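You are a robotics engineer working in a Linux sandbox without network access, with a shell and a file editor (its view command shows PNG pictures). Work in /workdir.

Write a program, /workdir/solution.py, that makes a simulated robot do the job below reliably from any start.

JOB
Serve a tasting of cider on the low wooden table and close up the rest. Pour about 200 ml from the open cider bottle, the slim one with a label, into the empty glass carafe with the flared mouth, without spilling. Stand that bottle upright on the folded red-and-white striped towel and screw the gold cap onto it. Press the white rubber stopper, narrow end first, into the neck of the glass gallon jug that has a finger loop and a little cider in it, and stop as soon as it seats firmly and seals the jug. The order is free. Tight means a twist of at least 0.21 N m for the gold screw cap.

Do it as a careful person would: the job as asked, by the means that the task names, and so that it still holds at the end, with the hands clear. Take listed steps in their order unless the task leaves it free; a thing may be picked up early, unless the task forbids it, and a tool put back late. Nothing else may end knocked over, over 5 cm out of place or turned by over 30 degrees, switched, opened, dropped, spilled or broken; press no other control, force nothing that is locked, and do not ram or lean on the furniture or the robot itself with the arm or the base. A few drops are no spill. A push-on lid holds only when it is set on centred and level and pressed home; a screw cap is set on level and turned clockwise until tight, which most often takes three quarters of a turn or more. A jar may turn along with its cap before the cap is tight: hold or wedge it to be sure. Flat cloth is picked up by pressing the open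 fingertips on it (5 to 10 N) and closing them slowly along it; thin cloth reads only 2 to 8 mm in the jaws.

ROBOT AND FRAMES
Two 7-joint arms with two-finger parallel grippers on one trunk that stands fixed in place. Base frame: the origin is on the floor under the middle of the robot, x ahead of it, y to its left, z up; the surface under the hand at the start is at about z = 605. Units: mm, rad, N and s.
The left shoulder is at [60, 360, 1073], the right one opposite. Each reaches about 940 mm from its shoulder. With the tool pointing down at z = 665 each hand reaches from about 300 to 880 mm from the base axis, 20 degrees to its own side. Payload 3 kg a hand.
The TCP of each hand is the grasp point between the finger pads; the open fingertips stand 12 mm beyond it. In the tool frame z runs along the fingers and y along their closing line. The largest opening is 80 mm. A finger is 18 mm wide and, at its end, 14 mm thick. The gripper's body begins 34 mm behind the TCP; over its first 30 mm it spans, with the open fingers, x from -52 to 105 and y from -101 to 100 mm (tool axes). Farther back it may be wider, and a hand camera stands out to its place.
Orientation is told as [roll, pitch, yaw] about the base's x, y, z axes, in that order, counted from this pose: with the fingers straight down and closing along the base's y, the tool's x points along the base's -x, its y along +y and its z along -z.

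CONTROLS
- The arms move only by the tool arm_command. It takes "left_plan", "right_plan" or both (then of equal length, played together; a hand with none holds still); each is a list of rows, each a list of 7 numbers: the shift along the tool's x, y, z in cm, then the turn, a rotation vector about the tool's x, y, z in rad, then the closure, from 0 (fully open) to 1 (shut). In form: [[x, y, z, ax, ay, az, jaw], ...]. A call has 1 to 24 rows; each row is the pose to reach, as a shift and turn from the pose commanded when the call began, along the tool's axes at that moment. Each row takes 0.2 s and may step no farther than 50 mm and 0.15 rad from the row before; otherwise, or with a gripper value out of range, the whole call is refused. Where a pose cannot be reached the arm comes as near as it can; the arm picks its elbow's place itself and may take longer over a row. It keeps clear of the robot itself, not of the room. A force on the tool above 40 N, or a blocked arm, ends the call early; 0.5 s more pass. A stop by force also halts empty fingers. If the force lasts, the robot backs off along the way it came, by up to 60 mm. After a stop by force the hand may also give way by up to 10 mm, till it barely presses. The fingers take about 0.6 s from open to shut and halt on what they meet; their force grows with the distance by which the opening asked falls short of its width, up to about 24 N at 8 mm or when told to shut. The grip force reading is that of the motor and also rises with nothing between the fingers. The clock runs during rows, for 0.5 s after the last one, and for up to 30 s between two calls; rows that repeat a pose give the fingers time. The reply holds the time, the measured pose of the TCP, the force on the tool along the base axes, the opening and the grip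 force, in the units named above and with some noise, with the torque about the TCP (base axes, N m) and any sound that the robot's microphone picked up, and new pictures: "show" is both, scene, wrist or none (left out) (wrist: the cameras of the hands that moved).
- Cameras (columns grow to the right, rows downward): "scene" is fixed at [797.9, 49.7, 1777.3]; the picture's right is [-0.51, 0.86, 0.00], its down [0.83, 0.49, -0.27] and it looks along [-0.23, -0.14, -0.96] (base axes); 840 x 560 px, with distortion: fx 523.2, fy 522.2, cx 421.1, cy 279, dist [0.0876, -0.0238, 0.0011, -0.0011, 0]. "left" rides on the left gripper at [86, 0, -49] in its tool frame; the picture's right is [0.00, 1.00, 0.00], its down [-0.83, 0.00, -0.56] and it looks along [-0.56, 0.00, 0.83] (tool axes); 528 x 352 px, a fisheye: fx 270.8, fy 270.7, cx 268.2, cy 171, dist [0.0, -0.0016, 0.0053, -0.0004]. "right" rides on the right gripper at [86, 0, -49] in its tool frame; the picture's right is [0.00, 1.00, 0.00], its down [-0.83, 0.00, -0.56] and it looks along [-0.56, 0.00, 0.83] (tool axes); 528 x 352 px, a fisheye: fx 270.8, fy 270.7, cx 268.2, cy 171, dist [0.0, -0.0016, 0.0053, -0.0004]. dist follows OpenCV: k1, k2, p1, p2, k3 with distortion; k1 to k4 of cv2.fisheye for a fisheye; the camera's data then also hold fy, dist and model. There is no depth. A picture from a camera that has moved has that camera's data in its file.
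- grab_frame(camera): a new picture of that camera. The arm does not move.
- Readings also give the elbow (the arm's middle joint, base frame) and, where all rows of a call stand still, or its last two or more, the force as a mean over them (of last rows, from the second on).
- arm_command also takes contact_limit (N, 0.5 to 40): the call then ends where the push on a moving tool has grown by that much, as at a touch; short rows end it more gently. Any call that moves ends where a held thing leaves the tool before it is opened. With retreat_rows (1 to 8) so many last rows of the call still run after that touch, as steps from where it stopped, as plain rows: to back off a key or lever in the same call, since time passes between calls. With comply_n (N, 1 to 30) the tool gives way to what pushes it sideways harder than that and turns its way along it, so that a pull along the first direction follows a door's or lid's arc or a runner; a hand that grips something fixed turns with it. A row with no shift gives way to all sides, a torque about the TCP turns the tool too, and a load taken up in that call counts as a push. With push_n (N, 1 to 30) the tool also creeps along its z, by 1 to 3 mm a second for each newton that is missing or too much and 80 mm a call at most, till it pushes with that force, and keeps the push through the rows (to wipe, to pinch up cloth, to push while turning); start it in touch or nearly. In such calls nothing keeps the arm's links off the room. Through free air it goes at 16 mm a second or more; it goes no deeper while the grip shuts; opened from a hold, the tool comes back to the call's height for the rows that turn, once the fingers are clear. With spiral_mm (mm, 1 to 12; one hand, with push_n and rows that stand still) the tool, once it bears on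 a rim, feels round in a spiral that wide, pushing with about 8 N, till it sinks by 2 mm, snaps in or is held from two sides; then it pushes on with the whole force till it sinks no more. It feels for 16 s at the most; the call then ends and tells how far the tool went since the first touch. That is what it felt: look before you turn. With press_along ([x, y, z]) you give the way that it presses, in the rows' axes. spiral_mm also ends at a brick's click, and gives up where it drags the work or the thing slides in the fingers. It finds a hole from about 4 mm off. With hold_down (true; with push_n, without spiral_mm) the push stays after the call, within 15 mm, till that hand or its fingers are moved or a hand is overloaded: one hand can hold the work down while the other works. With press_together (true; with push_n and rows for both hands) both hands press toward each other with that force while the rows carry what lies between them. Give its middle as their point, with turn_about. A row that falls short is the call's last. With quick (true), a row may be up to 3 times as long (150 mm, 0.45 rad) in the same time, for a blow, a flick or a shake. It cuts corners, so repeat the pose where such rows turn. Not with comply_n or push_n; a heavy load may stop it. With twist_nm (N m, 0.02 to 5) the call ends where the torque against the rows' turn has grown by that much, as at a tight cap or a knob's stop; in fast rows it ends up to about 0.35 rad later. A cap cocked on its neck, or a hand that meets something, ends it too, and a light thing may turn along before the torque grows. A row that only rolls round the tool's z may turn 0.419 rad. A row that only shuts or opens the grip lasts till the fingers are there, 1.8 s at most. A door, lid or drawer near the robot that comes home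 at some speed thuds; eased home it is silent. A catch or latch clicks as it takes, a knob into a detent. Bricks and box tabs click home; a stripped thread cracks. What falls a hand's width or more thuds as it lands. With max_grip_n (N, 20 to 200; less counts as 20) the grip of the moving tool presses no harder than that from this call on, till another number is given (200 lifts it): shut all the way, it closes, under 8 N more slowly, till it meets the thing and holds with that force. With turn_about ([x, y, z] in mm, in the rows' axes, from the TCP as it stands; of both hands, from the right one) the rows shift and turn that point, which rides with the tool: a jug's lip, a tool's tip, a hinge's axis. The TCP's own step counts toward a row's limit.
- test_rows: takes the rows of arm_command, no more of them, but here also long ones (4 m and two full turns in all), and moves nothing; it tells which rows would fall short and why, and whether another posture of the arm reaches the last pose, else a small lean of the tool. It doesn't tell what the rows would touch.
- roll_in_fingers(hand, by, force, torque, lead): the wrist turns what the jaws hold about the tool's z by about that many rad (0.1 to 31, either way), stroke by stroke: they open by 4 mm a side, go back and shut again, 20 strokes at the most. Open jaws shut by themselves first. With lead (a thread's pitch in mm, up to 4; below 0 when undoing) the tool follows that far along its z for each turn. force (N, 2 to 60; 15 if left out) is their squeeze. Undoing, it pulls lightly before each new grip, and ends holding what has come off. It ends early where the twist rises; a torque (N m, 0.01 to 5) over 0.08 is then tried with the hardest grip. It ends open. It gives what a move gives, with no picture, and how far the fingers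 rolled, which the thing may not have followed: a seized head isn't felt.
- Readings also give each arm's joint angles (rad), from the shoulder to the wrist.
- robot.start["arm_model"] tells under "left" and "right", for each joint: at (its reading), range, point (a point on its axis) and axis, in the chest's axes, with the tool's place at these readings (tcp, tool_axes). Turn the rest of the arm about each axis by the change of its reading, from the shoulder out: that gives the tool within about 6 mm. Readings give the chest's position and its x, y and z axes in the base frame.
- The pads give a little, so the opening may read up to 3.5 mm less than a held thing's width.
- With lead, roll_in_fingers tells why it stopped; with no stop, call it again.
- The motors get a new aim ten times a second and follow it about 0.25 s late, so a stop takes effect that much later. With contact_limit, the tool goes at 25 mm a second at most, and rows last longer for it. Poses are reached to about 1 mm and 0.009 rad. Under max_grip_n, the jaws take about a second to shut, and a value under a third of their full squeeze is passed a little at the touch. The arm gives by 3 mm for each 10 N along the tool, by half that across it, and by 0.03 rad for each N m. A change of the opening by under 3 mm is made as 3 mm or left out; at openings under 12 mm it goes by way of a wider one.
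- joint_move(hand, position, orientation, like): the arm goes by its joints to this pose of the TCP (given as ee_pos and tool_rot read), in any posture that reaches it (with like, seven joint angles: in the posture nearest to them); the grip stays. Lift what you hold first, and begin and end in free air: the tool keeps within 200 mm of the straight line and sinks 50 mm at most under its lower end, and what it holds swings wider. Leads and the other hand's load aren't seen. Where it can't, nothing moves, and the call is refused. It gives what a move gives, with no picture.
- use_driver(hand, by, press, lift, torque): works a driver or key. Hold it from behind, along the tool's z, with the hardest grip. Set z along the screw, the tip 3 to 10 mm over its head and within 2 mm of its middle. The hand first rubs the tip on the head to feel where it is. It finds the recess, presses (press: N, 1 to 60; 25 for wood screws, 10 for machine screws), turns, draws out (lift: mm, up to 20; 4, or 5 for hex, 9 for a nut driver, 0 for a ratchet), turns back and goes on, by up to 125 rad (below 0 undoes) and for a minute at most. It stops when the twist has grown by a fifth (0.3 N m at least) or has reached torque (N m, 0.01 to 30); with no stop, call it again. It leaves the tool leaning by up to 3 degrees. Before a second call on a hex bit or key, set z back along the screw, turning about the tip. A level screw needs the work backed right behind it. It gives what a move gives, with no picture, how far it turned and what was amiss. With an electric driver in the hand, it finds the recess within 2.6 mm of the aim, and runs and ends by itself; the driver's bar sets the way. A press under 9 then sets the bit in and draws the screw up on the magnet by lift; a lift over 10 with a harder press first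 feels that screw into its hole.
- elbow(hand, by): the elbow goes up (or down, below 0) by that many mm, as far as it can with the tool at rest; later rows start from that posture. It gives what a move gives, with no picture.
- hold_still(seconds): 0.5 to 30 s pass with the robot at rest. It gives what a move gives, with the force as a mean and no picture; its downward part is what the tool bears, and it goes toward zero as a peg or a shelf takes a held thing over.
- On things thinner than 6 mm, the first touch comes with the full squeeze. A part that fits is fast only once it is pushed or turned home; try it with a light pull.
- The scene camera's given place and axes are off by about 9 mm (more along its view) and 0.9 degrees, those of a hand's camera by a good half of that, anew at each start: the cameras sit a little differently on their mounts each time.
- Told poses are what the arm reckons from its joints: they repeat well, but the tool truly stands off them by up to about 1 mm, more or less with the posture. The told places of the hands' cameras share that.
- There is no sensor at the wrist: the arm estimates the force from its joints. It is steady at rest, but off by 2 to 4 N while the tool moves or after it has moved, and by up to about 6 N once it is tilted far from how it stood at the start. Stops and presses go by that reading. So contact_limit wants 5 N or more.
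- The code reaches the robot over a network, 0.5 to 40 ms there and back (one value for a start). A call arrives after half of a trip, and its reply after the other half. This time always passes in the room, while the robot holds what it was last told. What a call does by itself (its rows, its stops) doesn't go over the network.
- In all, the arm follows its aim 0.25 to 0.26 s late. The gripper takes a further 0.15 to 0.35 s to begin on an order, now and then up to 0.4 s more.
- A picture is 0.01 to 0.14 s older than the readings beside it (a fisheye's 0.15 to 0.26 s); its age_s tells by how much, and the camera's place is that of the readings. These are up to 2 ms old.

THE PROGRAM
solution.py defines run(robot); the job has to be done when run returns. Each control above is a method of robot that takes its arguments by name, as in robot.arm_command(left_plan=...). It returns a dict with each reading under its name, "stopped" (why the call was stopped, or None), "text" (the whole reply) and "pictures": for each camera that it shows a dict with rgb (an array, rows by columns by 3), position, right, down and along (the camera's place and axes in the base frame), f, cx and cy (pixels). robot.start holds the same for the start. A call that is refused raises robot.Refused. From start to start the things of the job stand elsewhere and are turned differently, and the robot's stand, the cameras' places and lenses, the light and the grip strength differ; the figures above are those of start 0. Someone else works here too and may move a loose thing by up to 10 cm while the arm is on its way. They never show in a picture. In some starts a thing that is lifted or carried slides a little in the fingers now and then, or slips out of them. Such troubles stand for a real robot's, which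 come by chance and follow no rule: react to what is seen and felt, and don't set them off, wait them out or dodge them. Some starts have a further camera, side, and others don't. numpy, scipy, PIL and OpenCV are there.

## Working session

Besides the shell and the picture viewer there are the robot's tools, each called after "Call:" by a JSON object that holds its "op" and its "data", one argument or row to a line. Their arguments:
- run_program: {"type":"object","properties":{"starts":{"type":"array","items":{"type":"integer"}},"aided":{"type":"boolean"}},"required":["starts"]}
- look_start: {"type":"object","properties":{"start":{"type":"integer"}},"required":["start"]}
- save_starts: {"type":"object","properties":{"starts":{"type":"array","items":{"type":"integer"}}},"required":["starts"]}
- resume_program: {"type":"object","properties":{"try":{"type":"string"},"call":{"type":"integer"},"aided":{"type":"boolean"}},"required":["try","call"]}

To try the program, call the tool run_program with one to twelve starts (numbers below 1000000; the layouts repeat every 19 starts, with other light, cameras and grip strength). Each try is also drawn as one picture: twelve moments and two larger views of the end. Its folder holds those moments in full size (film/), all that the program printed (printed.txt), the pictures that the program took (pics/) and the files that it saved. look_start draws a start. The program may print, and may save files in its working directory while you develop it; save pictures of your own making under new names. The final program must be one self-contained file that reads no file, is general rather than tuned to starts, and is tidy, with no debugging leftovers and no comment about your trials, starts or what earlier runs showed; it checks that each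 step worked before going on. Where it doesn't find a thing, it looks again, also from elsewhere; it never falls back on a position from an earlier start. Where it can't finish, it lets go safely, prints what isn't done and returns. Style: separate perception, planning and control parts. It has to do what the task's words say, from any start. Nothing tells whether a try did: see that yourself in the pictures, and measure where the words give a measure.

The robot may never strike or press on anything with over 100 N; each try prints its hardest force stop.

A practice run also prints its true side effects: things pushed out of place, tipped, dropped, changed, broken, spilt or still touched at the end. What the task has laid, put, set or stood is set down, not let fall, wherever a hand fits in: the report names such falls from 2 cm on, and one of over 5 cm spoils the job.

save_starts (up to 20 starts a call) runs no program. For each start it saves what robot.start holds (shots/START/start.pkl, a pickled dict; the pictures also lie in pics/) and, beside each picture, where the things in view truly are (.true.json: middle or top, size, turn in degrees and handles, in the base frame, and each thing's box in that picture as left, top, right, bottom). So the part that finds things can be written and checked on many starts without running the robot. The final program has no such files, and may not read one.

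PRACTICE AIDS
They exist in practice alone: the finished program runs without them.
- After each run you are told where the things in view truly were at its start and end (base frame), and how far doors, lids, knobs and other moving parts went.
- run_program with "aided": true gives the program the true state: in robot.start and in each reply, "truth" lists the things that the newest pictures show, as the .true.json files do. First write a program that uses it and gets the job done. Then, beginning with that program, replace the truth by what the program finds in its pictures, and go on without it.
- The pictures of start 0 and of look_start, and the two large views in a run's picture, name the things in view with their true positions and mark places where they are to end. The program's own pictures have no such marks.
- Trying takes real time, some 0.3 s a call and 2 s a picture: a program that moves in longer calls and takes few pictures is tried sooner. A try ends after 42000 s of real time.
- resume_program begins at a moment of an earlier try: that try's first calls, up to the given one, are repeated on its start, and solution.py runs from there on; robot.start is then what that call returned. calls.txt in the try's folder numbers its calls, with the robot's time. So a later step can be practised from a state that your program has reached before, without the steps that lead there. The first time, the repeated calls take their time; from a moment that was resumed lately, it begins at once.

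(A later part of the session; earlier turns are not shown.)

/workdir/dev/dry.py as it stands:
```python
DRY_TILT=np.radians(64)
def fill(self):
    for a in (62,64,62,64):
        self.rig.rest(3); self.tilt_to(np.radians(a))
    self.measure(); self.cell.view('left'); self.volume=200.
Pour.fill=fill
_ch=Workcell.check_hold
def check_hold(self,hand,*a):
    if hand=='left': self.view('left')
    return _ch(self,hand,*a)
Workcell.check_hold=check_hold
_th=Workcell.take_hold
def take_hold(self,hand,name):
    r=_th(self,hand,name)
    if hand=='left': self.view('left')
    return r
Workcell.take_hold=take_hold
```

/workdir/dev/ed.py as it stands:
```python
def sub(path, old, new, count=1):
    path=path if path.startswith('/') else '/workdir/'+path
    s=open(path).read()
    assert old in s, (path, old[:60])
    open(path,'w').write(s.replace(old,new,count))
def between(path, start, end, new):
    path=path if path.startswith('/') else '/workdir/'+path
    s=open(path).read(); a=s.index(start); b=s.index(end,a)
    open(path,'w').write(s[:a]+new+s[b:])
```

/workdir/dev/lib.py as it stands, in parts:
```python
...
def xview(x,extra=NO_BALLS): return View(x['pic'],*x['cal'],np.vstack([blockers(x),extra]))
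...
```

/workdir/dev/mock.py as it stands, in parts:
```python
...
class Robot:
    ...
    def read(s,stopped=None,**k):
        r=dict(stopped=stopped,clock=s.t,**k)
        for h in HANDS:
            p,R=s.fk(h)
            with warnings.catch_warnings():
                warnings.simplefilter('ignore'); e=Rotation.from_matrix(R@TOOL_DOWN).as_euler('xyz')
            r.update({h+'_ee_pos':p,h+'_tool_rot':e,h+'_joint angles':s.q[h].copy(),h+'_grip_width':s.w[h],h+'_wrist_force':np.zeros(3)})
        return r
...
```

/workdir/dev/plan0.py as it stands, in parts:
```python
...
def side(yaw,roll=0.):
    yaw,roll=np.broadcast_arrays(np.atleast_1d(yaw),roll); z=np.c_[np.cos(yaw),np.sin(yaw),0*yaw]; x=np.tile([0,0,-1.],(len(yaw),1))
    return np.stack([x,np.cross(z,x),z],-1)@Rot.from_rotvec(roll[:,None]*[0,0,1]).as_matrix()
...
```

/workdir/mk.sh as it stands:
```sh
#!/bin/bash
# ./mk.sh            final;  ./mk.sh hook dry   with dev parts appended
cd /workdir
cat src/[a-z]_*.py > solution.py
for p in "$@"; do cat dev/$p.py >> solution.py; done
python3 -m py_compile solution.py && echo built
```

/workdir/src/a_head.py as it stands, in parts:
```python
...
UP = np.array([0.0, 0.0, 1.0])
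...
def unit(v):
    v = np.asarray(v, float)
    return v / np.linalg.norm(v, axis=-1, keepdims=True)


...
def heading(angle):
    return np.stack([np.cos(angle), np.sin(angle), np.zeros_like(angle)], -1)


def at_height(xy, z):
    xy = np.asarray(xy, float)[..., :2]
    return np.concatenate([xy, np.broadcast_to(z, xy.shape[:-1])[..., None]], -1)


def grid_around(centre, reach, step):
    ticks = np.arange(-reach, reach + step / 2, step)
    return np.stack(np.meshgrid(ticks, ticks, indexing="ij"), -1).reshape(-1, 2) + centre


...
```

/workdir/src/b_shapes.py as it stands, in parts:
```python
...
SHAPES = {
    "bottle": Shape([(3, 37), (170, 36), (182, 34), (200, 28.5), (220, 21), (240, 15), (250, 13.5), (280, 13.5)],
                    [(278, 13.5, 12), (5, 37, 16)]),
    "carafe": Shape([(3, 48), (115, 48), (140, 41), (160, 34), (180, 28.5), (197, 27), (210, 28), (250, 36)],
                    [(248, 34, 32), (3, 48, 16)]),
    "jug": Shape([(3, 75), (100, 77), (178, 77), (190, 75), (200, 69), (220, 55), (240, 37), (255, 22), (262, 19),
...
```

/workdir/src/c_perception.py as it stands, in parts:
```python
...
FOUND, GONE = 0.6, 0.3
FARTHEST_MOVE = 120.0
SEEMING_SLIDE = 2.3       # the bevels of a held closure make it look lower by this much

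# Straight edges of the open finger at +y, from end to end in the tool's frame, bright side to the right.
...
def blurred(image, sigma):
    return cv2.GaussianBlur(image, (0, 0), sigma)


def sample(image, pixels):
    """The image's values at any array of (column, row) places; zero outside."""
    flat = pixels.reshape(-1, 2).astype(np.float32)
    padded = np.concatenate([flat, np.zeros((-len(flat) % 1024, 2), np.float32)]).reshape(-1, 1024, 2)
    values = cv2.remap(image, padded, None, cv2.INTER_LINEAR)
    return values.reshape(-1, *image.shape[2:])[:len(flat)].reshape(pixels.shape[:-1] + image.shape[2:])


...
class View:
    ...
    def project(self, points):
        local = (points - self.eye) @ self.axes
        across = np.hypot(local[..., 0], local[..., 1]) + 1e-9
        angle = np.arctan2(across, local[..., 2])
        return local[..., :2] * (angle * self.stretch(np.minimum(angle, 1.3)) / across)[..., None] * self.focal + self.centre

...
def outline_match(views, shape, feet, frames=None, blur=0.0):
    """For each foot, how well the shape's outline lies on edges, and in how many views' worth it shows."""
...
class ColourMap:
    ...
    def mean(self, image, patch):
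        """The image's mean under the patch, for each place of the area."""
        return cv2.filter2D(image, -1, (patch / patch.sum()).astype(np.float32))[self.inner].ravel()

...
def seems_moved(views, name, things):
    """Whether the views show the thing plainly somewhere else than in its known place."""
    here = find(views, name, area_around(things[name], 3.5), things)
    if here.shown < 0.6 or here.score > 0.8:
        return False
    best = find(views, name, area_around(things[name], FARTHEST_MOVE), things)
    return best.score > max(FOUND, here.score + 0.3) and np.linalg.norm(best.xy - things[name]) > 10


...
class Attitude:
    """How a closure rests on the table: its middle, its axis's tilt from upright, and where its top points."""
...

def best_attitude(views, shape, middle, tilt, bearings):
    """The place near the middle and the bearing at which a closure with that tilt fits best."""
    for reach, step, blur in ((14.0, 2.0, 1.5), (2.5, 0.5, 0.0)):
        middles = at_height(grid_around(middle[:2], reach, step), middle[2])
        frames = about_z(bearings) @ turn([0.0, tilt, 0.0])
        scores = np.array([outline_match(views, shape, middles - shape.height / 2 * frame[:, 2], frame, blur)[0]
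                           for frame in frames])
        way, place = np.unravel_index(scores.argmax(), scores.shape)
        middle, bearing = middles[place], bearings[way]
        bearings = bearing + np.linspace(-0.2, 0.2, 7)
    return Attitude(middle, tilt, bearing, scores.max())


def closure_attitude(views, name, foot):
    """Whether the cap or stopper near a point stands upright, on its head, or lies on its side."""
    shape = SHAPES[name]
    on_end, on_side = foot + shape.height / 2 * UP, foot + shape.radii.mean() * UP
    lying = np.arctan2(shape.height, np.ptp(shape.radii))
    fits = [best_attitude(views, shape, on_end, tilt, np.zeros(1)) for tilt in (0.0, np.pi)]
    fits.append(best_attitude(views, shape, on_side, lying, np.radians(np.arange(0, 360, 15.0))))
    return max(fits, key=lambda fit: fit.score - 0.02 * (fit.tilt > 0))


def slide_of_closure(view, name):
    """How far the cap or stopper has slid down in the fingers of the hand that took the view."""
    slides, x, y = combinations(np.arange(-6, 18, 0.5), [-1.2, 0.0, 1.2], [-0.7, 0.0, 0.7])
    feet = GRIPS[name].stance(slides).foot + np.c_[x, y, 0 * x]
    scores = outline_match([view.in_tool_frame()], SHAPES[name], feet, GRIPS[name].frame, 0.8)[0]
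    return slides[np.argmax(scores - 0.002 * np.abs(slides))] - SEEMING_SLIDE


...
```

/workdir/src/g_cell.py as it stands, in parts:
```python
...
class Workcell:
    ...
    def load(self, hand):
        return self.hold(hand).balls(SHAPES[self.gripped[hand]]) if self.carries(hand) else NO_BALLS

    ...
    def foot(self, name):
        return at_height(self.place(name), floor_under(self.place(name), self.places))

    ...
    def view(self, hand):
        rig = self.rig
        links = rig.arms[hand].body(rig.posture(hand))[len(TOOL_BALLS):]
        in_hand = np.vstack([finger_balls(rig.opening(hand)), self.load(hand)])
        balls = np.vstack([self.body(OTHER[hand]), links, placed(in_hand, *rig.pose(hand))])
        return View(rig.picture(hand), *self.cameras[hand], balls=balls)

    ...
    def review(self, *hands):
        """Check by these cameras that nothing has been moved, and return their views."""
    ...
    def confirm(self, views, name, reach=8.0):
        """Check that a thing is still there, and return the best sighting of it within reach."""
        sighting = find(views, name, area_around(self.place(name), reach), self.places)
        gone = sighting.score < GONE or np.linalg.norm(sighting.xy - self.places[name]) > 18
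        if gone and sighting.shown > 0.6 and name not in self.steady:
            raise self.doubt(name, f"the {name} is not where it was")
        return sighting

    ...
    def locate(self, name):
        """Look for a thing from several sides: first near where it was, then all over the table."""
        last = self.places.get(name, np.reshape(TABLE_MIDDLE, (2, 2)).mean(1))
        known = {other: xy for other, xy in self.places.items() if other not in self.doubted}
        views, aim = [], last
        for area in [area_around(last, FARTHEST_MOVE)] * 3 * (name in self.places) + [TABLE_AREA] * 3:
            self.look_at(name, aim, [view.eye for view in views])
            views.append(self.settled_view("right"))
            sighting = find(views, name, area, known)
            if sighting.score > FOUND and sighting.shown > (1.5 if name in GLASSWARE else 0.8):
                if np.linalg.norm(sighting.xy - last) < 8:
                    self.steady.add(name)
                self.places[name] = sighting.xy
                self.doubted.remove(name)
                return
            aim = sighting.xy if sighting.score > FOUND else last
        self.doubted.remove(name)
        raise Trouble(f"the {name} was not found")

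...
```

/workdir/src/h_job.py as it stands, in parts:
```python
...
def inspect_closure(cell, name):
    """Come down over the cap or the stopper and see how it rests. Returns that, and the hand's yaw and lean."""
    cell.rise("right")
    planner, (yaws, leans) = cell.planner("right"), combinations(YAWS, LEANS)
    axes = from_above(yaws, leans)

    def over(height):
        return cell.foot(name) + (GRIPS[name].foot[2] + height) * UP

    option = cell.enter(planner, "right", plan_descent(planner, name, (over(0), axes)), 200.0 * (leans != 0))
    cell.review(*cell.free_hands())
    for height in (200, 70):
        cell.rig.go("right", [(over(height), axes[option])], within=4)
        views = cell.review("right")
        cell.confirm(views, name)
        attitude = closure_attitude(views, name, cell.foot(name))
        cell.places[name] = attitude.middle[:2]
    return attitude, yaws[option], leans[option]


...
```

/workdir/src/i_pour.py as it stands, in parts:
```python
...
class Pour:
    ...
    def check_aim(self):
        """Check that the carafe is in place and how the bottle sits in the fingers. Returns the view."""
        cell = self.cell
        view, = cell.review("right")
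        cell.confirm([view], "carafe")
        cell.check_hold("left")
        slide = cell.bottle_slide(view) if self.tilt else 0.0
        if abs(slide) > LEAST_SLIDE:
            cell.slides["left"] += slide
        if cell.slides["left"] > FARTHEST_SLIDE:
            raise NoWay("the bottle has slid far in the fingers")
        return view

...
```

View /workdir/pics/y2.png

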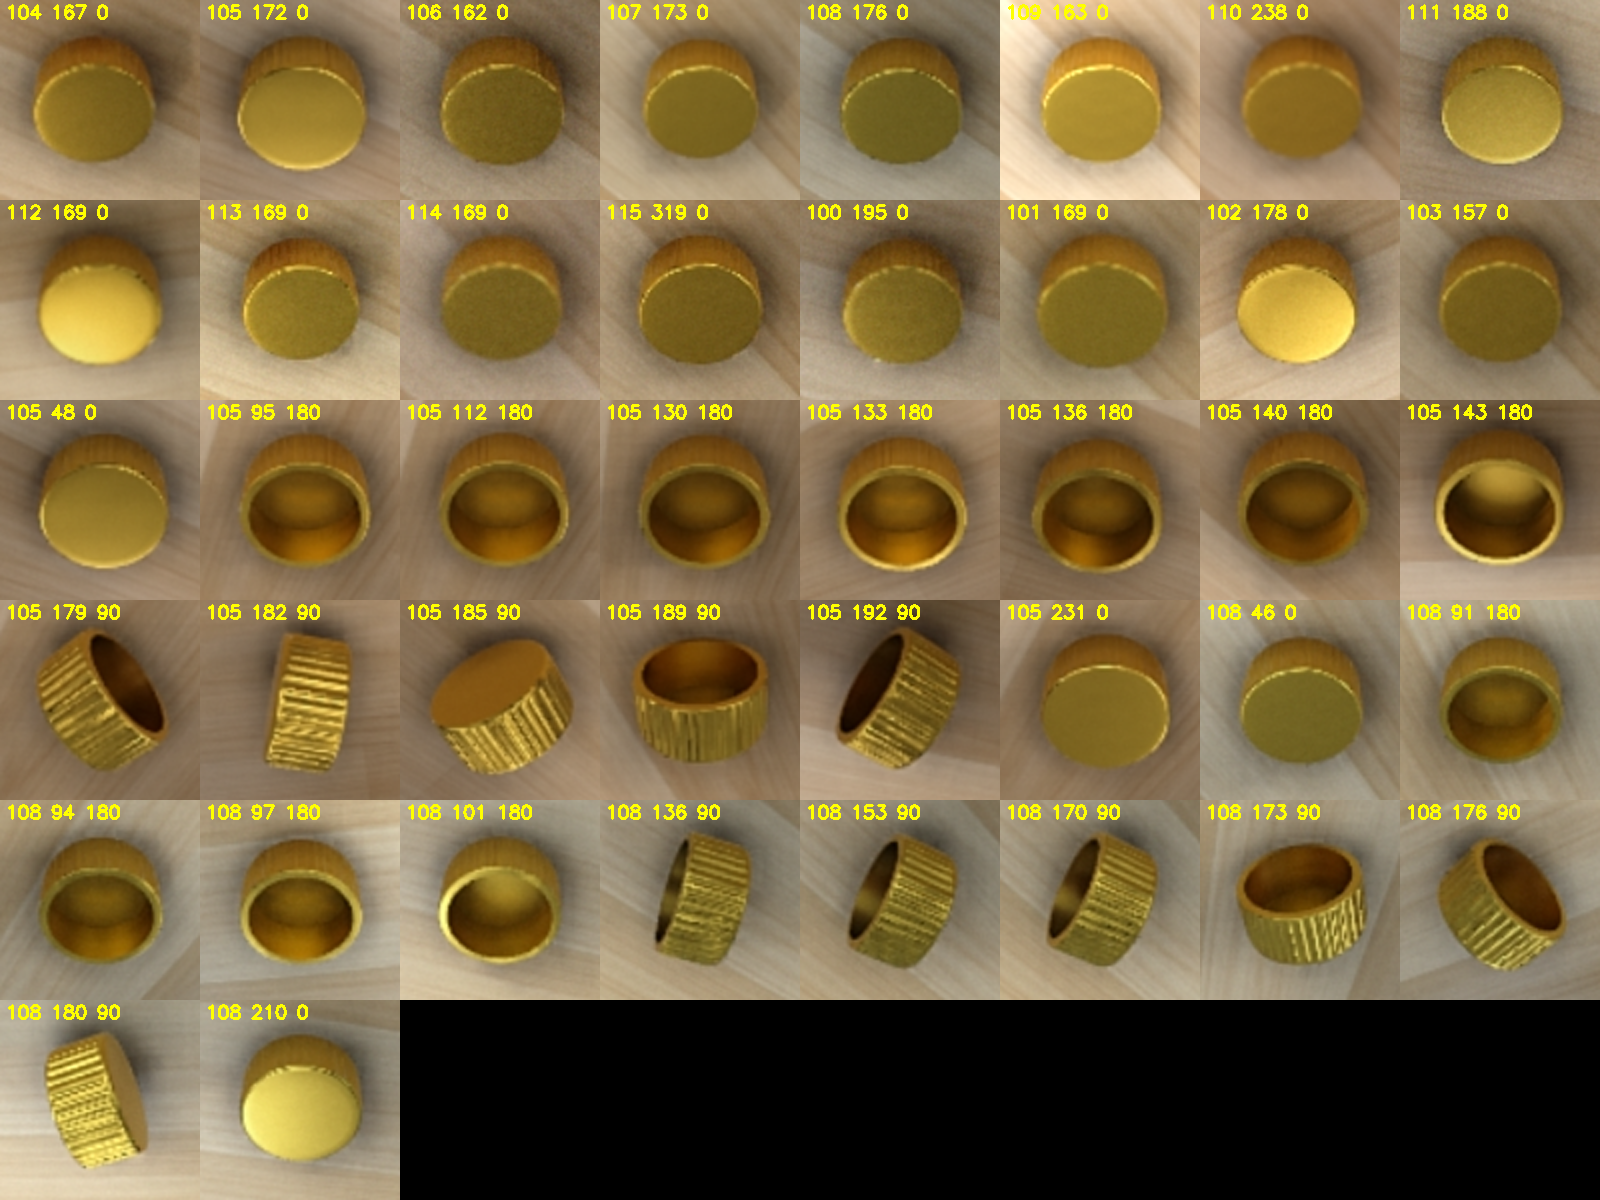

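```bash
cd /workdir && cp -r src dev/src_025 && python3 - <<'E'
exec(open('/workdir/dev/ed.py').read())
between('src/c_perception.py','def closure_attitude(','def slide_of_closure','''def shows_hollow(view, middle, outward):
    """Whether the cap's end that faces the camera is the open one: a flat top is evenly lit, a hollow is not."""
    disc = grid_around(0, 11, 1.0)
    disc = disc[np.linalg.norm(disc, axis=1) < 11.5]
    frame = Rotation.align_vectors(outward, UP)[0].as_matrix()
    points = middle + at_height(disc, SHAPES["cap"].height / 2) @ frame.T
    light, slopes = np.log(sample(blurred(view.rgb[..., 0], 1.0), view.project(points)) + 8), at_height(disc, 1.0)
    return np.std(light - slopes @ np.linalg.lstsq(slopes, light, rcond=None)[0]) > 0.07


def closure_attitude(view, name, foot):
    """Whether the cap or stopper near a point stands upright, on its head, or lies on its side."""
    shape = SHAPES[name]
    on_end, on_side = foot + shape.height / 2 * UP, foot + shape.radii.mean() * UP
    lying = np.arctan2(shape.height, np.ptp(shape.radii))
    fits = [best_attitude(view, shape, on_end, tilt, np.zeros(1)) for tilt in (0.0, np.pi)]
    fits.append(best_attitude(view, shape, on_side, lying, np.radians(np.arange(0, 360, 15.0))))
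    best = max(fits, key=lambda fit: fit.score - 0.02 * (fit.tilt > 0))
    axis = heading(best.bearing) * np.sin(best.tilt) + UP * np.cos(best.tilt)
    top_shown = axis @ (view.eye - best.middle) > 0
    if name == "cap" and top_shown == shows_hollow(view, best.middle, axis if top_shown else -axis):
        return Attitude(best.middle, np.pi - best.tilt, best.bearing + np.pi, best.score)
    return best


''')
sub('src/c_perception.py','def best_attitude(views, shape','def best_attitude(view, shape')
sub('src/c_perception.py','outline_match(views, shape, middles - shape','outline_match([view], shape, middles - shape')
sub('src/h_job.py','''        views = cell.review("right")
        cell.confirm(views, name)
        attitude = closure_attitude(views, name, cell.foot(name))''','''        view, = cell.review("right")
        cell.confirm([view], name)
        attitude = closure_attitude(view, name, cell.foot(name))''')
sub('src/c_perception.py','''    return best.score > max(FOUND, here.score + 0.3) and np.linalg.norm(best.xy - things[name]) > 10''',
'''    moved = np.linalg.norm(best.xy - things[name]) > SEEMING_MOVES.get(name, 10.0)
    return moved and best.score > max(FOUND, here.score + 0.3)''')
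sub('src/c_perception.py','''FARTHEST_MOVE = 120.0
''','''FARTHEST_MOVE = 120.0
SEEMING_MOVES = {"stopper": 55.0, "cap": 35.0}      # by which a small thing's top looks out of place from a low angle
''')
sub('src/g_cell.py','sighting.xy - last) < 8:','sighting.xy - last) < 12:')
E
cat > dev/z7.py <<'E'
exec(open('dev/lib.py').read())
D=pickle.load(open('dev/capviews.pkl','rb'))
_std=np.std; last=[0]
def std(a): last[0]=_std(a); return last[0]
np.std=std
for run,x,t in D:
    v=xview(x); a=closure_attitude(v,'cap',at_height(x['places']['cap'],605))
    ax=heading(a.bearing)*np.sin(a.tilt)+UP*np.cos(a.tilt)
    print(run,x['n'],t['tilt'],'est',round(np.degrees(a.tilt)),ax,x.get('ax'),'std %.3f'%last[0],'facing %.2f'%(ax@unit(v.eye-a.middle)),(a.middle-t['centre'])[:2],'score %.2f'%a.score)
E
python3 dev/z7.py
```

```text
019_start104 167 0 est 0 [0. 0. 1.] None std 0.011 facing 0.83 [ 0.61 -2.25] score 0.69
019_start105 172 0 est 0 [0. 0. 1.] None std 0.013 facing 0.83 [-0.36 -0.61] score 0.72
019_start106 162 0 est 0 [0. 0. 1.] None std 0.012 facing 0.84 [-0.5  -0.25] score 0.64
019_start107 173 0 est 0 [0. 0. 1.] None std 0.005 facing 0.83 [ 0.5  -0.25] score 0.74
019_start108 176 0 est 0 [0. 0. 1.] None std 0.008 facing 0.80 [0.5 0.5] score 0.69
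019_start109 163 0 est 0 [0. 0. 1.] None std 0.007 facing 0.83 [ 0.   -0.75] score 0.77
019_start110 238 0 est 0 [0. 0. 1.] None std 0.006 facing 0.82 [-1.25 -1.5 ] score 0.73
019_start111 188 0 est 0 [0. 0. 1.] None std 0.010 facing 0.84 [0.25 0.25] score 0.66
019_start112 169 0 est 0 [0. 0. 1.] None std 0.026 facing 0.83 [-0.14 -0.86] score 0.71
019_start113 169 0 est 0 [0. 0. 1.] None std 0.014 facing 0.82 [-0.25 -0.75] score 0.69
019_start114 169 0 est 0 [0. 0. 1.] None std 0.010 facing 0.82 [-0.25  0.25] score 0.69
019_start115 319 0 est 0 [0. 0. 1.] None std 0.010 facing 0.83 [0.5 0. ] score 0.70
018_start100 195 0 est 0 [0. 0. 1.] None std 0.012 facing 0.83 [-0.25  0.07] score 0.67
018_start101 169 0 est 0 [0. 0. 1.] None std 0.007 facing 0.83 [-0.18 -0.18] score 0.67
018_start102 178 0 est 0 [0. 0. 1.] None std 0.018 facing 0.84 [-0.68 -1.  ] score 0.72
018_start103 157 0 est 0 [0. 0. 1.] None std 0.010 facing 0.84 [ 0.57 -0.43] score 0.70
025_start105 48 0 est 0 [0. 0. 1.] [0. 0. 1.] std 0.009 facing 0.83 [ 0.  -0.5] score 0.70
025_start105 95 180 est 180 [-0. -0. -1.] None std 0.171 facing -0.83 [-1.5  0. ] score 0.75
025_start105 112 180 est 180 [-0.  0. -1.] None std 0.163 facing -0.83 [-1.  0.] score 0.74
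025_start105 130 180 est 180 [-0.  0. -1.] [-0. -0. -1.] std 0.178 facing -0.83 [-1.5  0.5] score 0.73
025_start105 133 180 est 180 [-0. -0. -1.] [-0. -0. -1.] std 0.180 facing -0.82 [-1.5  1. ] score 0.75
025_start105 136 180 est 180 [-0.  0. -1.] [-0. -0. -1.] std 0.203 facing -0.82 [-2.5  0. ] score 0.71
025_start105 140 180 est 180 [-0.  0. -1.] [-0. -0. -1.] std 0.143 facing -0.83 [-1.   0.5] score 0.71
025_start105 143 180 est 180 [-0. -0. -1.] [-0. -0. -1.] std 0.287 facing -0.83 [-1.5 -0.5] score 0.76
025_start105 179 90 est 90 [0.38 0.92 0.  ] [0.38 0.92 0.  ] std 0.185 facing -0.37 [-0.5 -0.5] score 0.72
025_start105 182 90 est 90 [0.26 0.97 0.  ] [0.38 0.92 0.  ] std 0.027 facing 0.06 [ 2. -2.] score 0.57
025_start105 185 90 est 90 [0.32 0.95 0.  ] [0.38 0.92 0.  ] std 0.022 facing 0.52 [-1.5 -1. ] score 0.64
025_start105 189 90 est 90 [0.32 0.95 0.  ] [0.38 0.92 0.  ] std 0.138 facing -0.58 [ 0.  -1.5] score 0.72
025_start105 192 90 est 90 [0.32 0.95 0.  ] [0.38 0.92 0.  ] std 0.086 facing -0.32 [ 0.5 -1.5] score 0.75
025_start105 231 0 est 0 [0. 0. 1.] [0. 0. 1.] std 0.007 facing 0.83 [-0.5 -1. ] score 0.72
025_start108 46 0 est 0 [0. 0. 1.] [0. 0. 1.] std 0.006 facing 0.80 [0.5 0.5] score 0.73
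025_start108 91 180 est 180 [-0.  0. -1.] [-0. -0. -1.] std 0.124 facing -0.81 [0.5 0.5] score 0.76
025_start108 94 180 est 180 [-0.  0. -1.] [-0. -0. -1.] std 0.150 facing -0.80 [-0.5  1. ] score 0.76
025_start108 97 180 est 180 [-0.  0. -1.] [-0. -0. -1.] std 0.173 facing -0.80 [-1.  1.] score 0.76
025_start108 101 180 est 180 [-0.  0. -1.] [-0. -0. -1.] std 0.188 facing -0.81 [-0.5 -1. ] score 0.75
025_start108 136 90 est 90 [-0.32  0.95  0.  ] None std 0.233 facing -0.21 [ 0.5 -0.5] score 0.65
025_start108 153 90 est 90 [-0.32  0.95  0.  ] None std 0.278 facing -0.30 [ 0.5 -0.5] score 0.69
025_start108 170 90 est 90 [-0.32  0.95  0.  ] [-0.32  0.95  0.  ] std 0.234 facing -0.31 [ 0.5 -0.5] score 0.70
025_start108 173 90 est 90 [-0.38  0.92  0.  ] [-0.32  0.95  0.  ] std 0.103 facing -0.61 [-0.5  0.5] score 0.72
025_start108 176 90 est 90 [-0.32  0.95  0.  ] [-0.32  0.95  0.  ] std 0.096 facing -0.46 [-1.5  0. ] score 0.74
025_start108 180 90 est 90 [-0.32  0.95  0.  ] [-0.32  0.95  0.  ] std 0.021 facing 0.24 [ 0.  -1.5] score 0.60
025_start108 210 0 est 0 [0. 0. 1.] [0. 0. 1.] std 0.012 facing 0.81 [-1. -1.] score 0.74
```

```bash
cd /workdir && grep -n "closure_attitude" dev/mock.py dev/hook.py; cat dev/mk2.sh; sed -i 's/^def take_hold(self,hand,name):/def take_hold(self,hand,name,*a):/; s/r=_th(self,hand,name)$/r=_th(self,hand,name,*a)/' dev/dry.py; ./mk.sh; time timeout 500 dev/mk2.sh 0 16 rmso 2>&1 | tail -12
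```

```text
dev/mock.py:125:lib.closure_attitude=att
dev/hook.py:64:traced(G,'closure_attitude',lambda r,a:(a[1],r.middle,np.degrees([r.tilt,r.bearing]).round(),round(float(r.score),2)))
#!/bin/bash
# dev/mk2.sh first last mode
export OMP_NUM_THREADS=1 OPENBLAS_NUM_THREADS=1; m=$((($1+$2)/2))
timeout 570 python3 dev/mock.py $1 $m $3 > /tmp/m0.txt 2>&1 &
timeout 570 python3 dev/mock.py $m $2 $3 > /tmp/m1.txt 2>&1; wait
cat /tmp/m0.txt /tmp/m1.txt | cut -c1-${4:-500}
built
2 OK  t 335 wet 166 cpu 17 [('moved', np.str_('cap'), 59), ('slide', 164), ('out', 'cap', 230)]  >the cap did not stay in place.x1 >the cap slipped out of the fingers.x1
3 OK  t 338 wet 142 cpu 12 [('moved', np.str_('cap'), 56), ('out', 'stopper', 82), ('slide', 318)]  >the cap did not stay in place.x1 >the stopper slipped out of the fingers.x1
5 OK  t 339 wet 139 cpu 13 [('moved', np.str_('jug'), 56), ('out', 'stopper', 86), ('slide', 206), ('slide', 220), ('slide', 313)]  >the jug did not stay in place.x1 >the stopper slipped out of the fingers.x1
6 OK  t 333 wet 146 cpu 13 [('moved', np.str_('bottle'), 117), ('slide', 178)]  >the bottle did not stay in place.x1
7 OK  t 317 wet 142 cpu 10 [('moved', np.str_('stopper'), 53), ('slide', 185)]  >the stopper is not where it was.x1
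8 OK  t 319 wet 141 cpu 12 [('moved', np.str_('bottle'), 111)]  >the bottle did not stay in place.x1
9 OK  t 347 wet 142 cpu 12 [('out', 'stopper', 69), ('moved', np.str_('bottle'), 139), ('slide', 199)]  >the stopper slipped out of the fingers.x1 >the bottle did not stay in place.x1
11 OK  t 360 wet 144 cpu 16 [('moved', np.str_('cap'), 58), ('stopper', 0)]  >the cap did not stay in place.x1
12 OK  t 320 wet 142 cpu 12 [('moved', np.str_('bottle'), 114), ('slide', 182), ('slide', 197), ('slide', 303)]  >the bottle did not stay in place.x1
13 OK  t 323 wet 141 cpu 14 [('moved', np.str_('jug'), 53), ('slide', 171), ('slide', 301)]  >the jug did not stay in place.x1
14 OK  t 315 wet 156 cpu 11 [('moved', np.str_('cap'), 58), ('slide', 171), ('slide', 296)]  >the cap is not where it was.x1
15 OK  t 393 wet 140 cpu 17 [('moved', np.str_('jug'), 56), ('stopper', 0), ('out', 'stopper', 140)] {('right', 'jug'): (-11, 59)} >the jug did not stay in place.x1 >the stopper slipped out of the fingers.x1
real	1m47.134s
user	2m53.776s
sys	0m28.622s
```

```bash
cd /workdir && ./mk.sh hook dry
```

```text
built
```

Call:
{"op": "run_program", "data": {
  "starts": [115,106,200,201,202,203,204,205,206,207,208,209],
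  "aided": true
}}

```text
start 115: the program ran to its end; ended at 362 s after 241 calls; force stops 0; side effects: none; picture: runs/026_start115/film.png
truly, at the start (base frame, mm): dry cider bottle middle [569.0, -49.0, 745.0], turned -141.0 degrees; carafe middle [734.0, -54.0, 730.0], turned -167.0 degrees; folded tea towel middle [737.0, 258.0, 613.0], turned 96.0 degrees; gallon jug with bung middle [441.0, -334.0, 757.0], turned 56.0 degrees
truly, at the end (base frame, mm): dry cider bottle middle [735.0, 256.0, 758.0], turned -126.0 degrees; carafe middle [734.0, -54.0, 730.0], turned -167.0 degrees; folded tea towel middle [737.0, 258.0, 611.0], turned 96.0 degrees; gallon jug with bung middle [441.0, -334.0, 757.0], turned 56.0 degrees; rubber bung middle [441.0, -334.0, 914.0], turned 60.0 degrees; gold screw cap middle [735.0, 256.0, 893.0], turned 76.0 degrees
E cap [559. 133. 899.] -> [560. 132. 880.] tilt 0 [872.0, 888.0] tcp [558. 136. 766.] [ 557. -345. 1124.] view<check_hold<lower_bottle<lift_off<ready_to_carry
[ 328.0 #214] lower_bottle  cpu 0.0
[ 333.4 #217] take_hold ('bottle', True, 73.4, 34.2, array([558.2, 135.9, 735.1])) cpu 0.0
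[ 333.4 #218] TRUE hold bottle [-9.9 -0.4  4.3] tilt 0 z [605.0, 885.0]
[ 335.1 #220] TRUE cap [560. 132. 880.] -> [559. 132. 930.] tilt 0 [922.0, 938.0] tcp [558. 136. 784.] [ 557. -345. 1124.] view<check_hold<lift<lift_off<ready_to_carry
[ 335.1 #221] bottle_slide 0.5 cpu 0.0
[ 336.2 #223] plan_standing (7, array([25.31]), array([0.52])) cpu 0.1
[ 339.4 #225] TRUE cap [559. 132. 930.] -> [732. 256. 947.] tilt 0 [939.0, 955.0] tcp [733. 261. 802.] [ 557. -345. 1124.] view<check_hold<carry_bottle<stand_on_towel
[ 340.4 #227] confirm ('towel', array([734., 256.]), np.float32(0.79)) cpu 0.1
[ 347.0 #229] arm_command glide<lower<lower_bottle<stand_on_towel STOP stopped in row 9 (left hand): the force on the tool changed by as much as was asked; the c HEARD None [733.7 260.5 751.9] [ 556.9 -345.3 1123.6] {}
[ 348.2 #230] arm_command glide<lower<lower_bottle<stand_on_towel STOP stopped in row 4 (left hand): the force on the tool changed by as much as was asked; the c HEARD None [733.9 260.6 751.8] [ 556.9 -345.2 1123.6] {}
[ 348.2 #230] lower (True, array([733.9, 260.6, 751.8])) cpu 0.0
[ 348.2 #231] TRUE cap [732. 256. 947.] -> [734. 256. 897.] tilt 0 [889.0, 905.0] tcp [734. 261. 752.] [ 557. -345. 1124.] view<check_hold<lower_bottle<stand_on_towel
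[ 348.2 #231] lower_bottle  cpu 0.0
[ 349.7 #232] leave [733.3 259.8 751.8] [-1.3  1.8  0.1] 79.9
[ 352.0 #233] leave [731.  276.6 743.1] [-2.3  1.7  0.6] 79.9
[ 353.5 #234] leave [730.9 276.4 761.9] [-1.3  2.6  0.2] 79.9
[ 355.2 #235] leave [723.8 320.7 771.4] [-1.3  1.7 -0.8] 79.9
[ 357.7 #236] leave [ 723.5  318.8 1000.8] [-1.4  1.6 -1.2] 79.9
[ 357.7 #236] leave_bottle  cpu 0.0
[ 362.2 #240] TRUE bottle [735. 256. 762.] -> [735. 256. 758.] tilt 0 [618.0, 898.0] tcp [ 557.  345. 1124.] [ 557. -345. 1124.] view<review<stand_on_towel
[ 362.2 #240] TRUE cap [734. 256. 897.] -> [735. 256. 893.] tilt 0 [885.0, 901.0] tcp [ 557.  345. 1124.] [ 557. -345. 1124.] view<review<stand_on_towel
[ 362.2 #241] confirm ('bottle', array([735.32, 254.11]), np.float64(0.94)) cpu 0.0
[ 362.2 #241] confirm ('towel', array([738., 252.]), np.float32(0.88)) cpu 0.1
[ 362.2 #241] stand_on_towel  cpu 1.2
[ 362.2 #241] empty_hands  cpu 0.0
[ 362.2 #241] END

start 106: the program ran to its end; ended at 354 s after 230 calls; force stops 0; side effects: none; picture: runs/026_start106/film.png
truly, at the start (base frame, mm): dry cider bottle middle [436.0, 132.0, 745.0], turned -92.0 degrees; carafe middle [557.0, -63.0, 730.0], turned 8.0 degrees; folded tea towel middle [715.0, 235.0, 613.0], turned 143.0 degrees; gallon jug with bung middle [503.0, -257.0, 757.0], turned -177.0 degrees
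truly, at the end (base frame, mm): dry cider bottle middle [712.0, 233.0, 758.0], turned -3.0 degrees; carafe middle [557.0, -63.0, 730.0], turned 8.0 degrees; folded tea towel middle [715.0, 235.0, 612.0], turned 143.0 degrees; gallon jug with bung middle [503.0, -257.0, 757.0], turned -177.0 degrees; rubber bung middle [503.0, -257.0, 914.0], turned 83.0 degrees; gold screw cap middle [712.0, 233.0, 894.0], turned 128.0 degrees
the torque asked for HEARD None [558.   89.6 738. ] [558.2  86.9 886.8] {'fingers rolled': 4.555, 'strokes': 4}
[ 318.0 #202] screw_tight  cpu 0.0
[ 318.0 #202] cap_bottle  cpu 3.7
[ 318.0 #203] TRUE cap [559.  87. 883.] -> [558.  87. 880.] tilt 0 [872.0, 888.0] tcp [558.  90. 738.] [558.  87. 887.] view<check_hold<regroup
[ 318.0 #203] take_bottle  cpu 0.0
[ 325.5 #208] TRUE cap [558.  87. 880.] -> [559.  87. 927.] tilt 0 [919.0, 936.0] tcp [558.  90. 785.] [ 558. -344. 1124.] view<check_hold<lift<lift_off<ready_to_carry
[ 325.5 #209] bottle_slide 14.0 cpu 0.0
[ 326.6 #211] plan_standing (8, array([25.19]), array([0.51])) cpu 0.1
[ 329.8 #213] TRUE cap [559.  87. 927.] -> [713. 233. 943.] tilt 0 [935.0, 951.0] tcp [710. 235. 801.] [ 558. -344. 1124.] view<check_hold<carry_bottle<stand_on_towel
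[ 330.9 #215] confirm ('towel', array([714., 232.]), np.float32(0.96)) cpu 0.1
[ 336.8 #217] arm_command glide<lower<lower_bottle<stand_on_towel STOP stopped in row 6 (left hand): the force on the tool changed by as much as was asked; the c HEARD None [711.4 234.5 754.6] [ 557.5 -344.3 1123.8] {}
[ 338.1 #218] arm_command glide<lower<lower_bottle<stand_on_towel STOP stopped in row 4 (left hand): the force on the tool changed by as much as was asked; the c HEARD None [710.9 234.6 754.4] [ 557.5 -344.3 1123.7] {}
[ 338.1 #218] lower (True, array([710.9, 234.6, 754.4])) cpu 0.0
[ 338.1 #219] TRUE cap [713. 233. 943.] -> [713. 233. 897.] tilt 0 [889.0, 905.0] tcp [711. 235. 754.] [ 558. -344. 1124.] view<check_hold<lower_bottle<stand_on_towel
[ 338.1 #219] lower_bottle  cpu 0.0
[ 339.6 #220] leave [710.5 235.2 755. ] [-3.4  5.  -0.6] 80.0
[ 342.0 #221] leave [699.2 244.2 745.6] [-2.   3.2  0.1] 80.0
[ 343.5 #222] leave [698.3 244.4 763.4] [-1.8  3.5 -1.1] 80.0
[ 345.2 #223] leave [665.  273.7 775.1] [-1.4  4.2 -0.6] 80.0
[ 347.8 #224] leave [664.5 274.  999.4] [-1.7  4.4 -0.4] 80.0
[ 347.8 #224] leave_bottle  cpu 0.0
[ 353.9 #229] TRUE bottle [713. 233. 762.] -> [712. 233. 758.] tilt 0 [618.0, 898.0] tcp [ 557.  346. 1124.] [ 557. -344. 1124.] view<review<stand_on_towel
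[ 353.9 #229] TRUE cap [713. 233. 897.] -> [712. 233. 894.] tilt 0 [886.0, 902.0] tcp [ 557.  346. 1124.] [ 557. -344. 1124.] view<review<stand_on_towel
[ 353.9 #230] confirm ('bottle', array([712.34, 233.47]), np.float64(0.99)) cpu 0.0
[ 353.9 #230] confirm ('towel', array([714., 232.]), np.float32(0.97)) cpu 0.1
[ 353.9 #230] stand_on_towel  cpu 0.9
[ 353.9 #230] empty_hands  cpu 0.0
[ 353.9 #230] END

start 200: the program ran to its end; ended at 370 s after 235 calls; force stops 0; side effects: none; picture: runs/026_start200/film.png
truly, at the start (base frame, mm): dry cider bottle middle [468.0, 199.0, 745.0], turned -60.0 degrees; carafe middle [572.0, 57.0, 730.0], turned 96.0 degrees; folded tea towel middle [786.0, 260.0, 613.0], turned 78.0 degrees; gallon jug with bung middle [614.0, -291.0, 757.0], turned -117.0 degrees
truly, at the end (base frame, mm): dry cider bottle middle [782.0, 263.0, 757.0], turned -9.0 degrees; carafe middle [572.0, 57.0, 730.0], turned 96.0 degrees; folded tea towel middle [786.0, 260.0, 611.0], turned 78.0 degrees; gallon jug with bung middle [614.0, -291.0, 757.0], turned -117.0 degrees; rubber bung middle [614.0, -291.0, 914.0], turned 51.0 degrees; gold screw cap middle [782.0, 263.0, 893.0], turned -59.0 degrees
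rist rose to the torque asked for HEARD None [512.2 224.5 734.8] [513.9 221.4 886.6] {'fingers rolled': 4.852, 'strokes': 4}
[ 332.7 #207] screw_tight  cpu 0.0
[ 332.7 #207] cap_bottle  cpu 5.2
[ 332.7 #208] TRUE cap [518. 221. 884.] -> [514. 222. 880.] tilt 0 [872.0, 888.0] tcp [512. 224. 735.] [514. 222. 887.] view<check_hold<regroup
[ 332.7 #208] take_bottle  cpu 0.0
[ 340.6 #213] TRUE cap [514. 222. 880.] -> [514. 222. 931.] tilt 0 [923.0, 939.0] tcp [512. 224. 785.] [ 558. -345. 1123.] view<check_hold<lift<lift_off<ready_to_carry
[ 340.6 #214] bottle_slide -2.5 cpu 0.0
[ 341.7 #216] plan_standing (6, array([27.1]), array([0.54])) cpu 0.1
[ 345.6 #218] TRUE cap [514. 222. 931.] -> [782. 262. 947.] tilt 0 [939.0, 955.0] tcp [780. 265. 801.] [ 558. -345. 1123.] view<check_hold<carry_bottle<stand_on_towel
[ 346.6 #220] confirm ('towel', array([786., 260.]), np.float32(0.68)) cpu 0.1
[ 353.0 #222] arm_command glide<lower<lower_bottle<stand_on_towel STOP stopped in row 8 (left hand): the force on the tool changed by as much as was asked; the c HEARD None [780.  264.6 751. ] [ 557.7 -344.7 1123.1] {}
[ 354.1 #223] arm_command glide<lower<lower_bottle<stand_on_towel STOP stopped in row 3 (left hand): the force on the tool changed by as much as was asked; the c HEARD None [780.1 264.6 751. ] [ 557.6 -344.8 1123.2] {}
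[ 354.1 #223] lower (True, array([780.1, 264.6, 751. ])) cpu 0.0
[ 354.1 #224] TRUE cap [782. 262. 947.] -> [782. 262. 897.] tilt 0 [889.0, 905.0] tcp [780. 265. 751.] [ 558. -345. 1123.] view<check_hold<lower_bottle<stand_on_towel
[ 354.1 #224] lower_bottle  cpu 0.0
[ 356.1 #225] leave [780.  264.7 751. ] [ 2.8  1.8 -0.3] 80.0
[ 358.4 #226] leave [772.4 278.7 742.9] [2.2 0.7 2.3] 80.0
[ 359.9 #227] leave [772.  278.2 760.1] [1.1 1.2 0.7] 80.0
[ 361.6 #228] leave [749.2 317.  771.7] [2.8 1.5 0.7] 80.0
[ 364.1 #229] leave [749.7 316.7 999.1] [1.4 0.3 0.4] 80.0
[ 364.1 #229] leave_bottle  cpu 0.0
[ 369.7 #234] TRUE bottle [782. 263. 762.] -> [782. 263. 757.] tilt 0 [617.0, 897.0] tcp [ 557.  345. 1124.] [ 557. -345. 1123.] view<review<stand_on_towel
[ 369.7 #234] TRUE cap [782. 262. 897.] -> [782. 263. 893.] tilt 0 [885.0, 901.0] tcp [ 557.  345. 1124.] [ 557. -345. 1123.] view<review<stand_on_towel
[ 369.7 #235] confirm ('bottle', array([781.38, 261.48]), np.float64(0.97)) cpu 0.0
[ 369.7 #235] confirm ('towel', array([782., 256.]), np.float32(0.75)) cpu 0.1
[ 369.7 #235] stand_on_towel  cpu 1.1
[ 369.7 #235] empty_hands  cpu 0.0
[ 369.7 #235] END

start 201: the program ran to its end; ended at 349 s after 235 calls; force stops 0; side effects: none; picture: runs/026_start201/film.png
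truly, at the start (base frame, mm): dry cider bottle middle [436.0, 132.0, 745.0], turned -92.0 degrees; carafe middle [557.0, -63.0, 730.0], turned 8.0 degrees; folded tea towel middle [715.0, 235.0, 613.0], turned 143.0 degrees; gallon jug with bung middle [503.0, -257.0, 757.0], turned -177.0 degrees
truly, at the end (base frame, mm): dry cider bottle middle [712.0, 233.0, 758.0], turned -1.0 degrees; carafe middle [557.0, -63.0, 730.0], turned 8.0 degrees; folded tea towel middle [715.0, 235.0, 611.0], turned 143.0 degrees; gallon jug with bung middle [503.0, -257.0, 757.0], turned -177.0 degrees; rubber bung middle [503.0, -257.0, 914.0], turned 81.0 degrees; gold screw cap middle [712.0, 233.0, 893.0], turned 150.0 degrees
 torque asked for HEARD None [559.2  90.  736.2] [558.9  86.4 887.7] {'fingers rolled': 4.451, 'strokes': 4}
[ 313.8 #207] screw_tight  cpu 0.0
[ 313.8 #207] cap_bottle  cpu 3.9
[ 313.8 #208] TRUE cap [559.  87. 883.] -> [559.  88. 880.] tilt 0 [872.0, 888.0] tcp [559.  90. 736.] [559.  86. 888.] view<check_hold<regroup
[ 313.8 #208] take_bottle  cpu 0.0
[ 320.1 #213] TRUE cap [559.  88. 880.] -> [559.  87. 929.] tilt 0 [921.0, 938.0] tcp [559.  90. 785.] [ 558. -346. 1123.] view<check_hold<lift<lift_off<ready_to_carry
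[ 320.1 #214] bottle_slide 12.5 cpu 0.0
[ 321.2 #216] plan_standing (8, array([25.33]), array([0.51])) cpu 0.1
[ 324.5 #218] TRUE cap [559.  87. 929.] -> [713. 233. 945.] tilt 0 [937.0, 953.0] tcp [711. 235. 801.] [ 558. -345. 1123.] view<check_hold<carry_bottle<stand_on_towel
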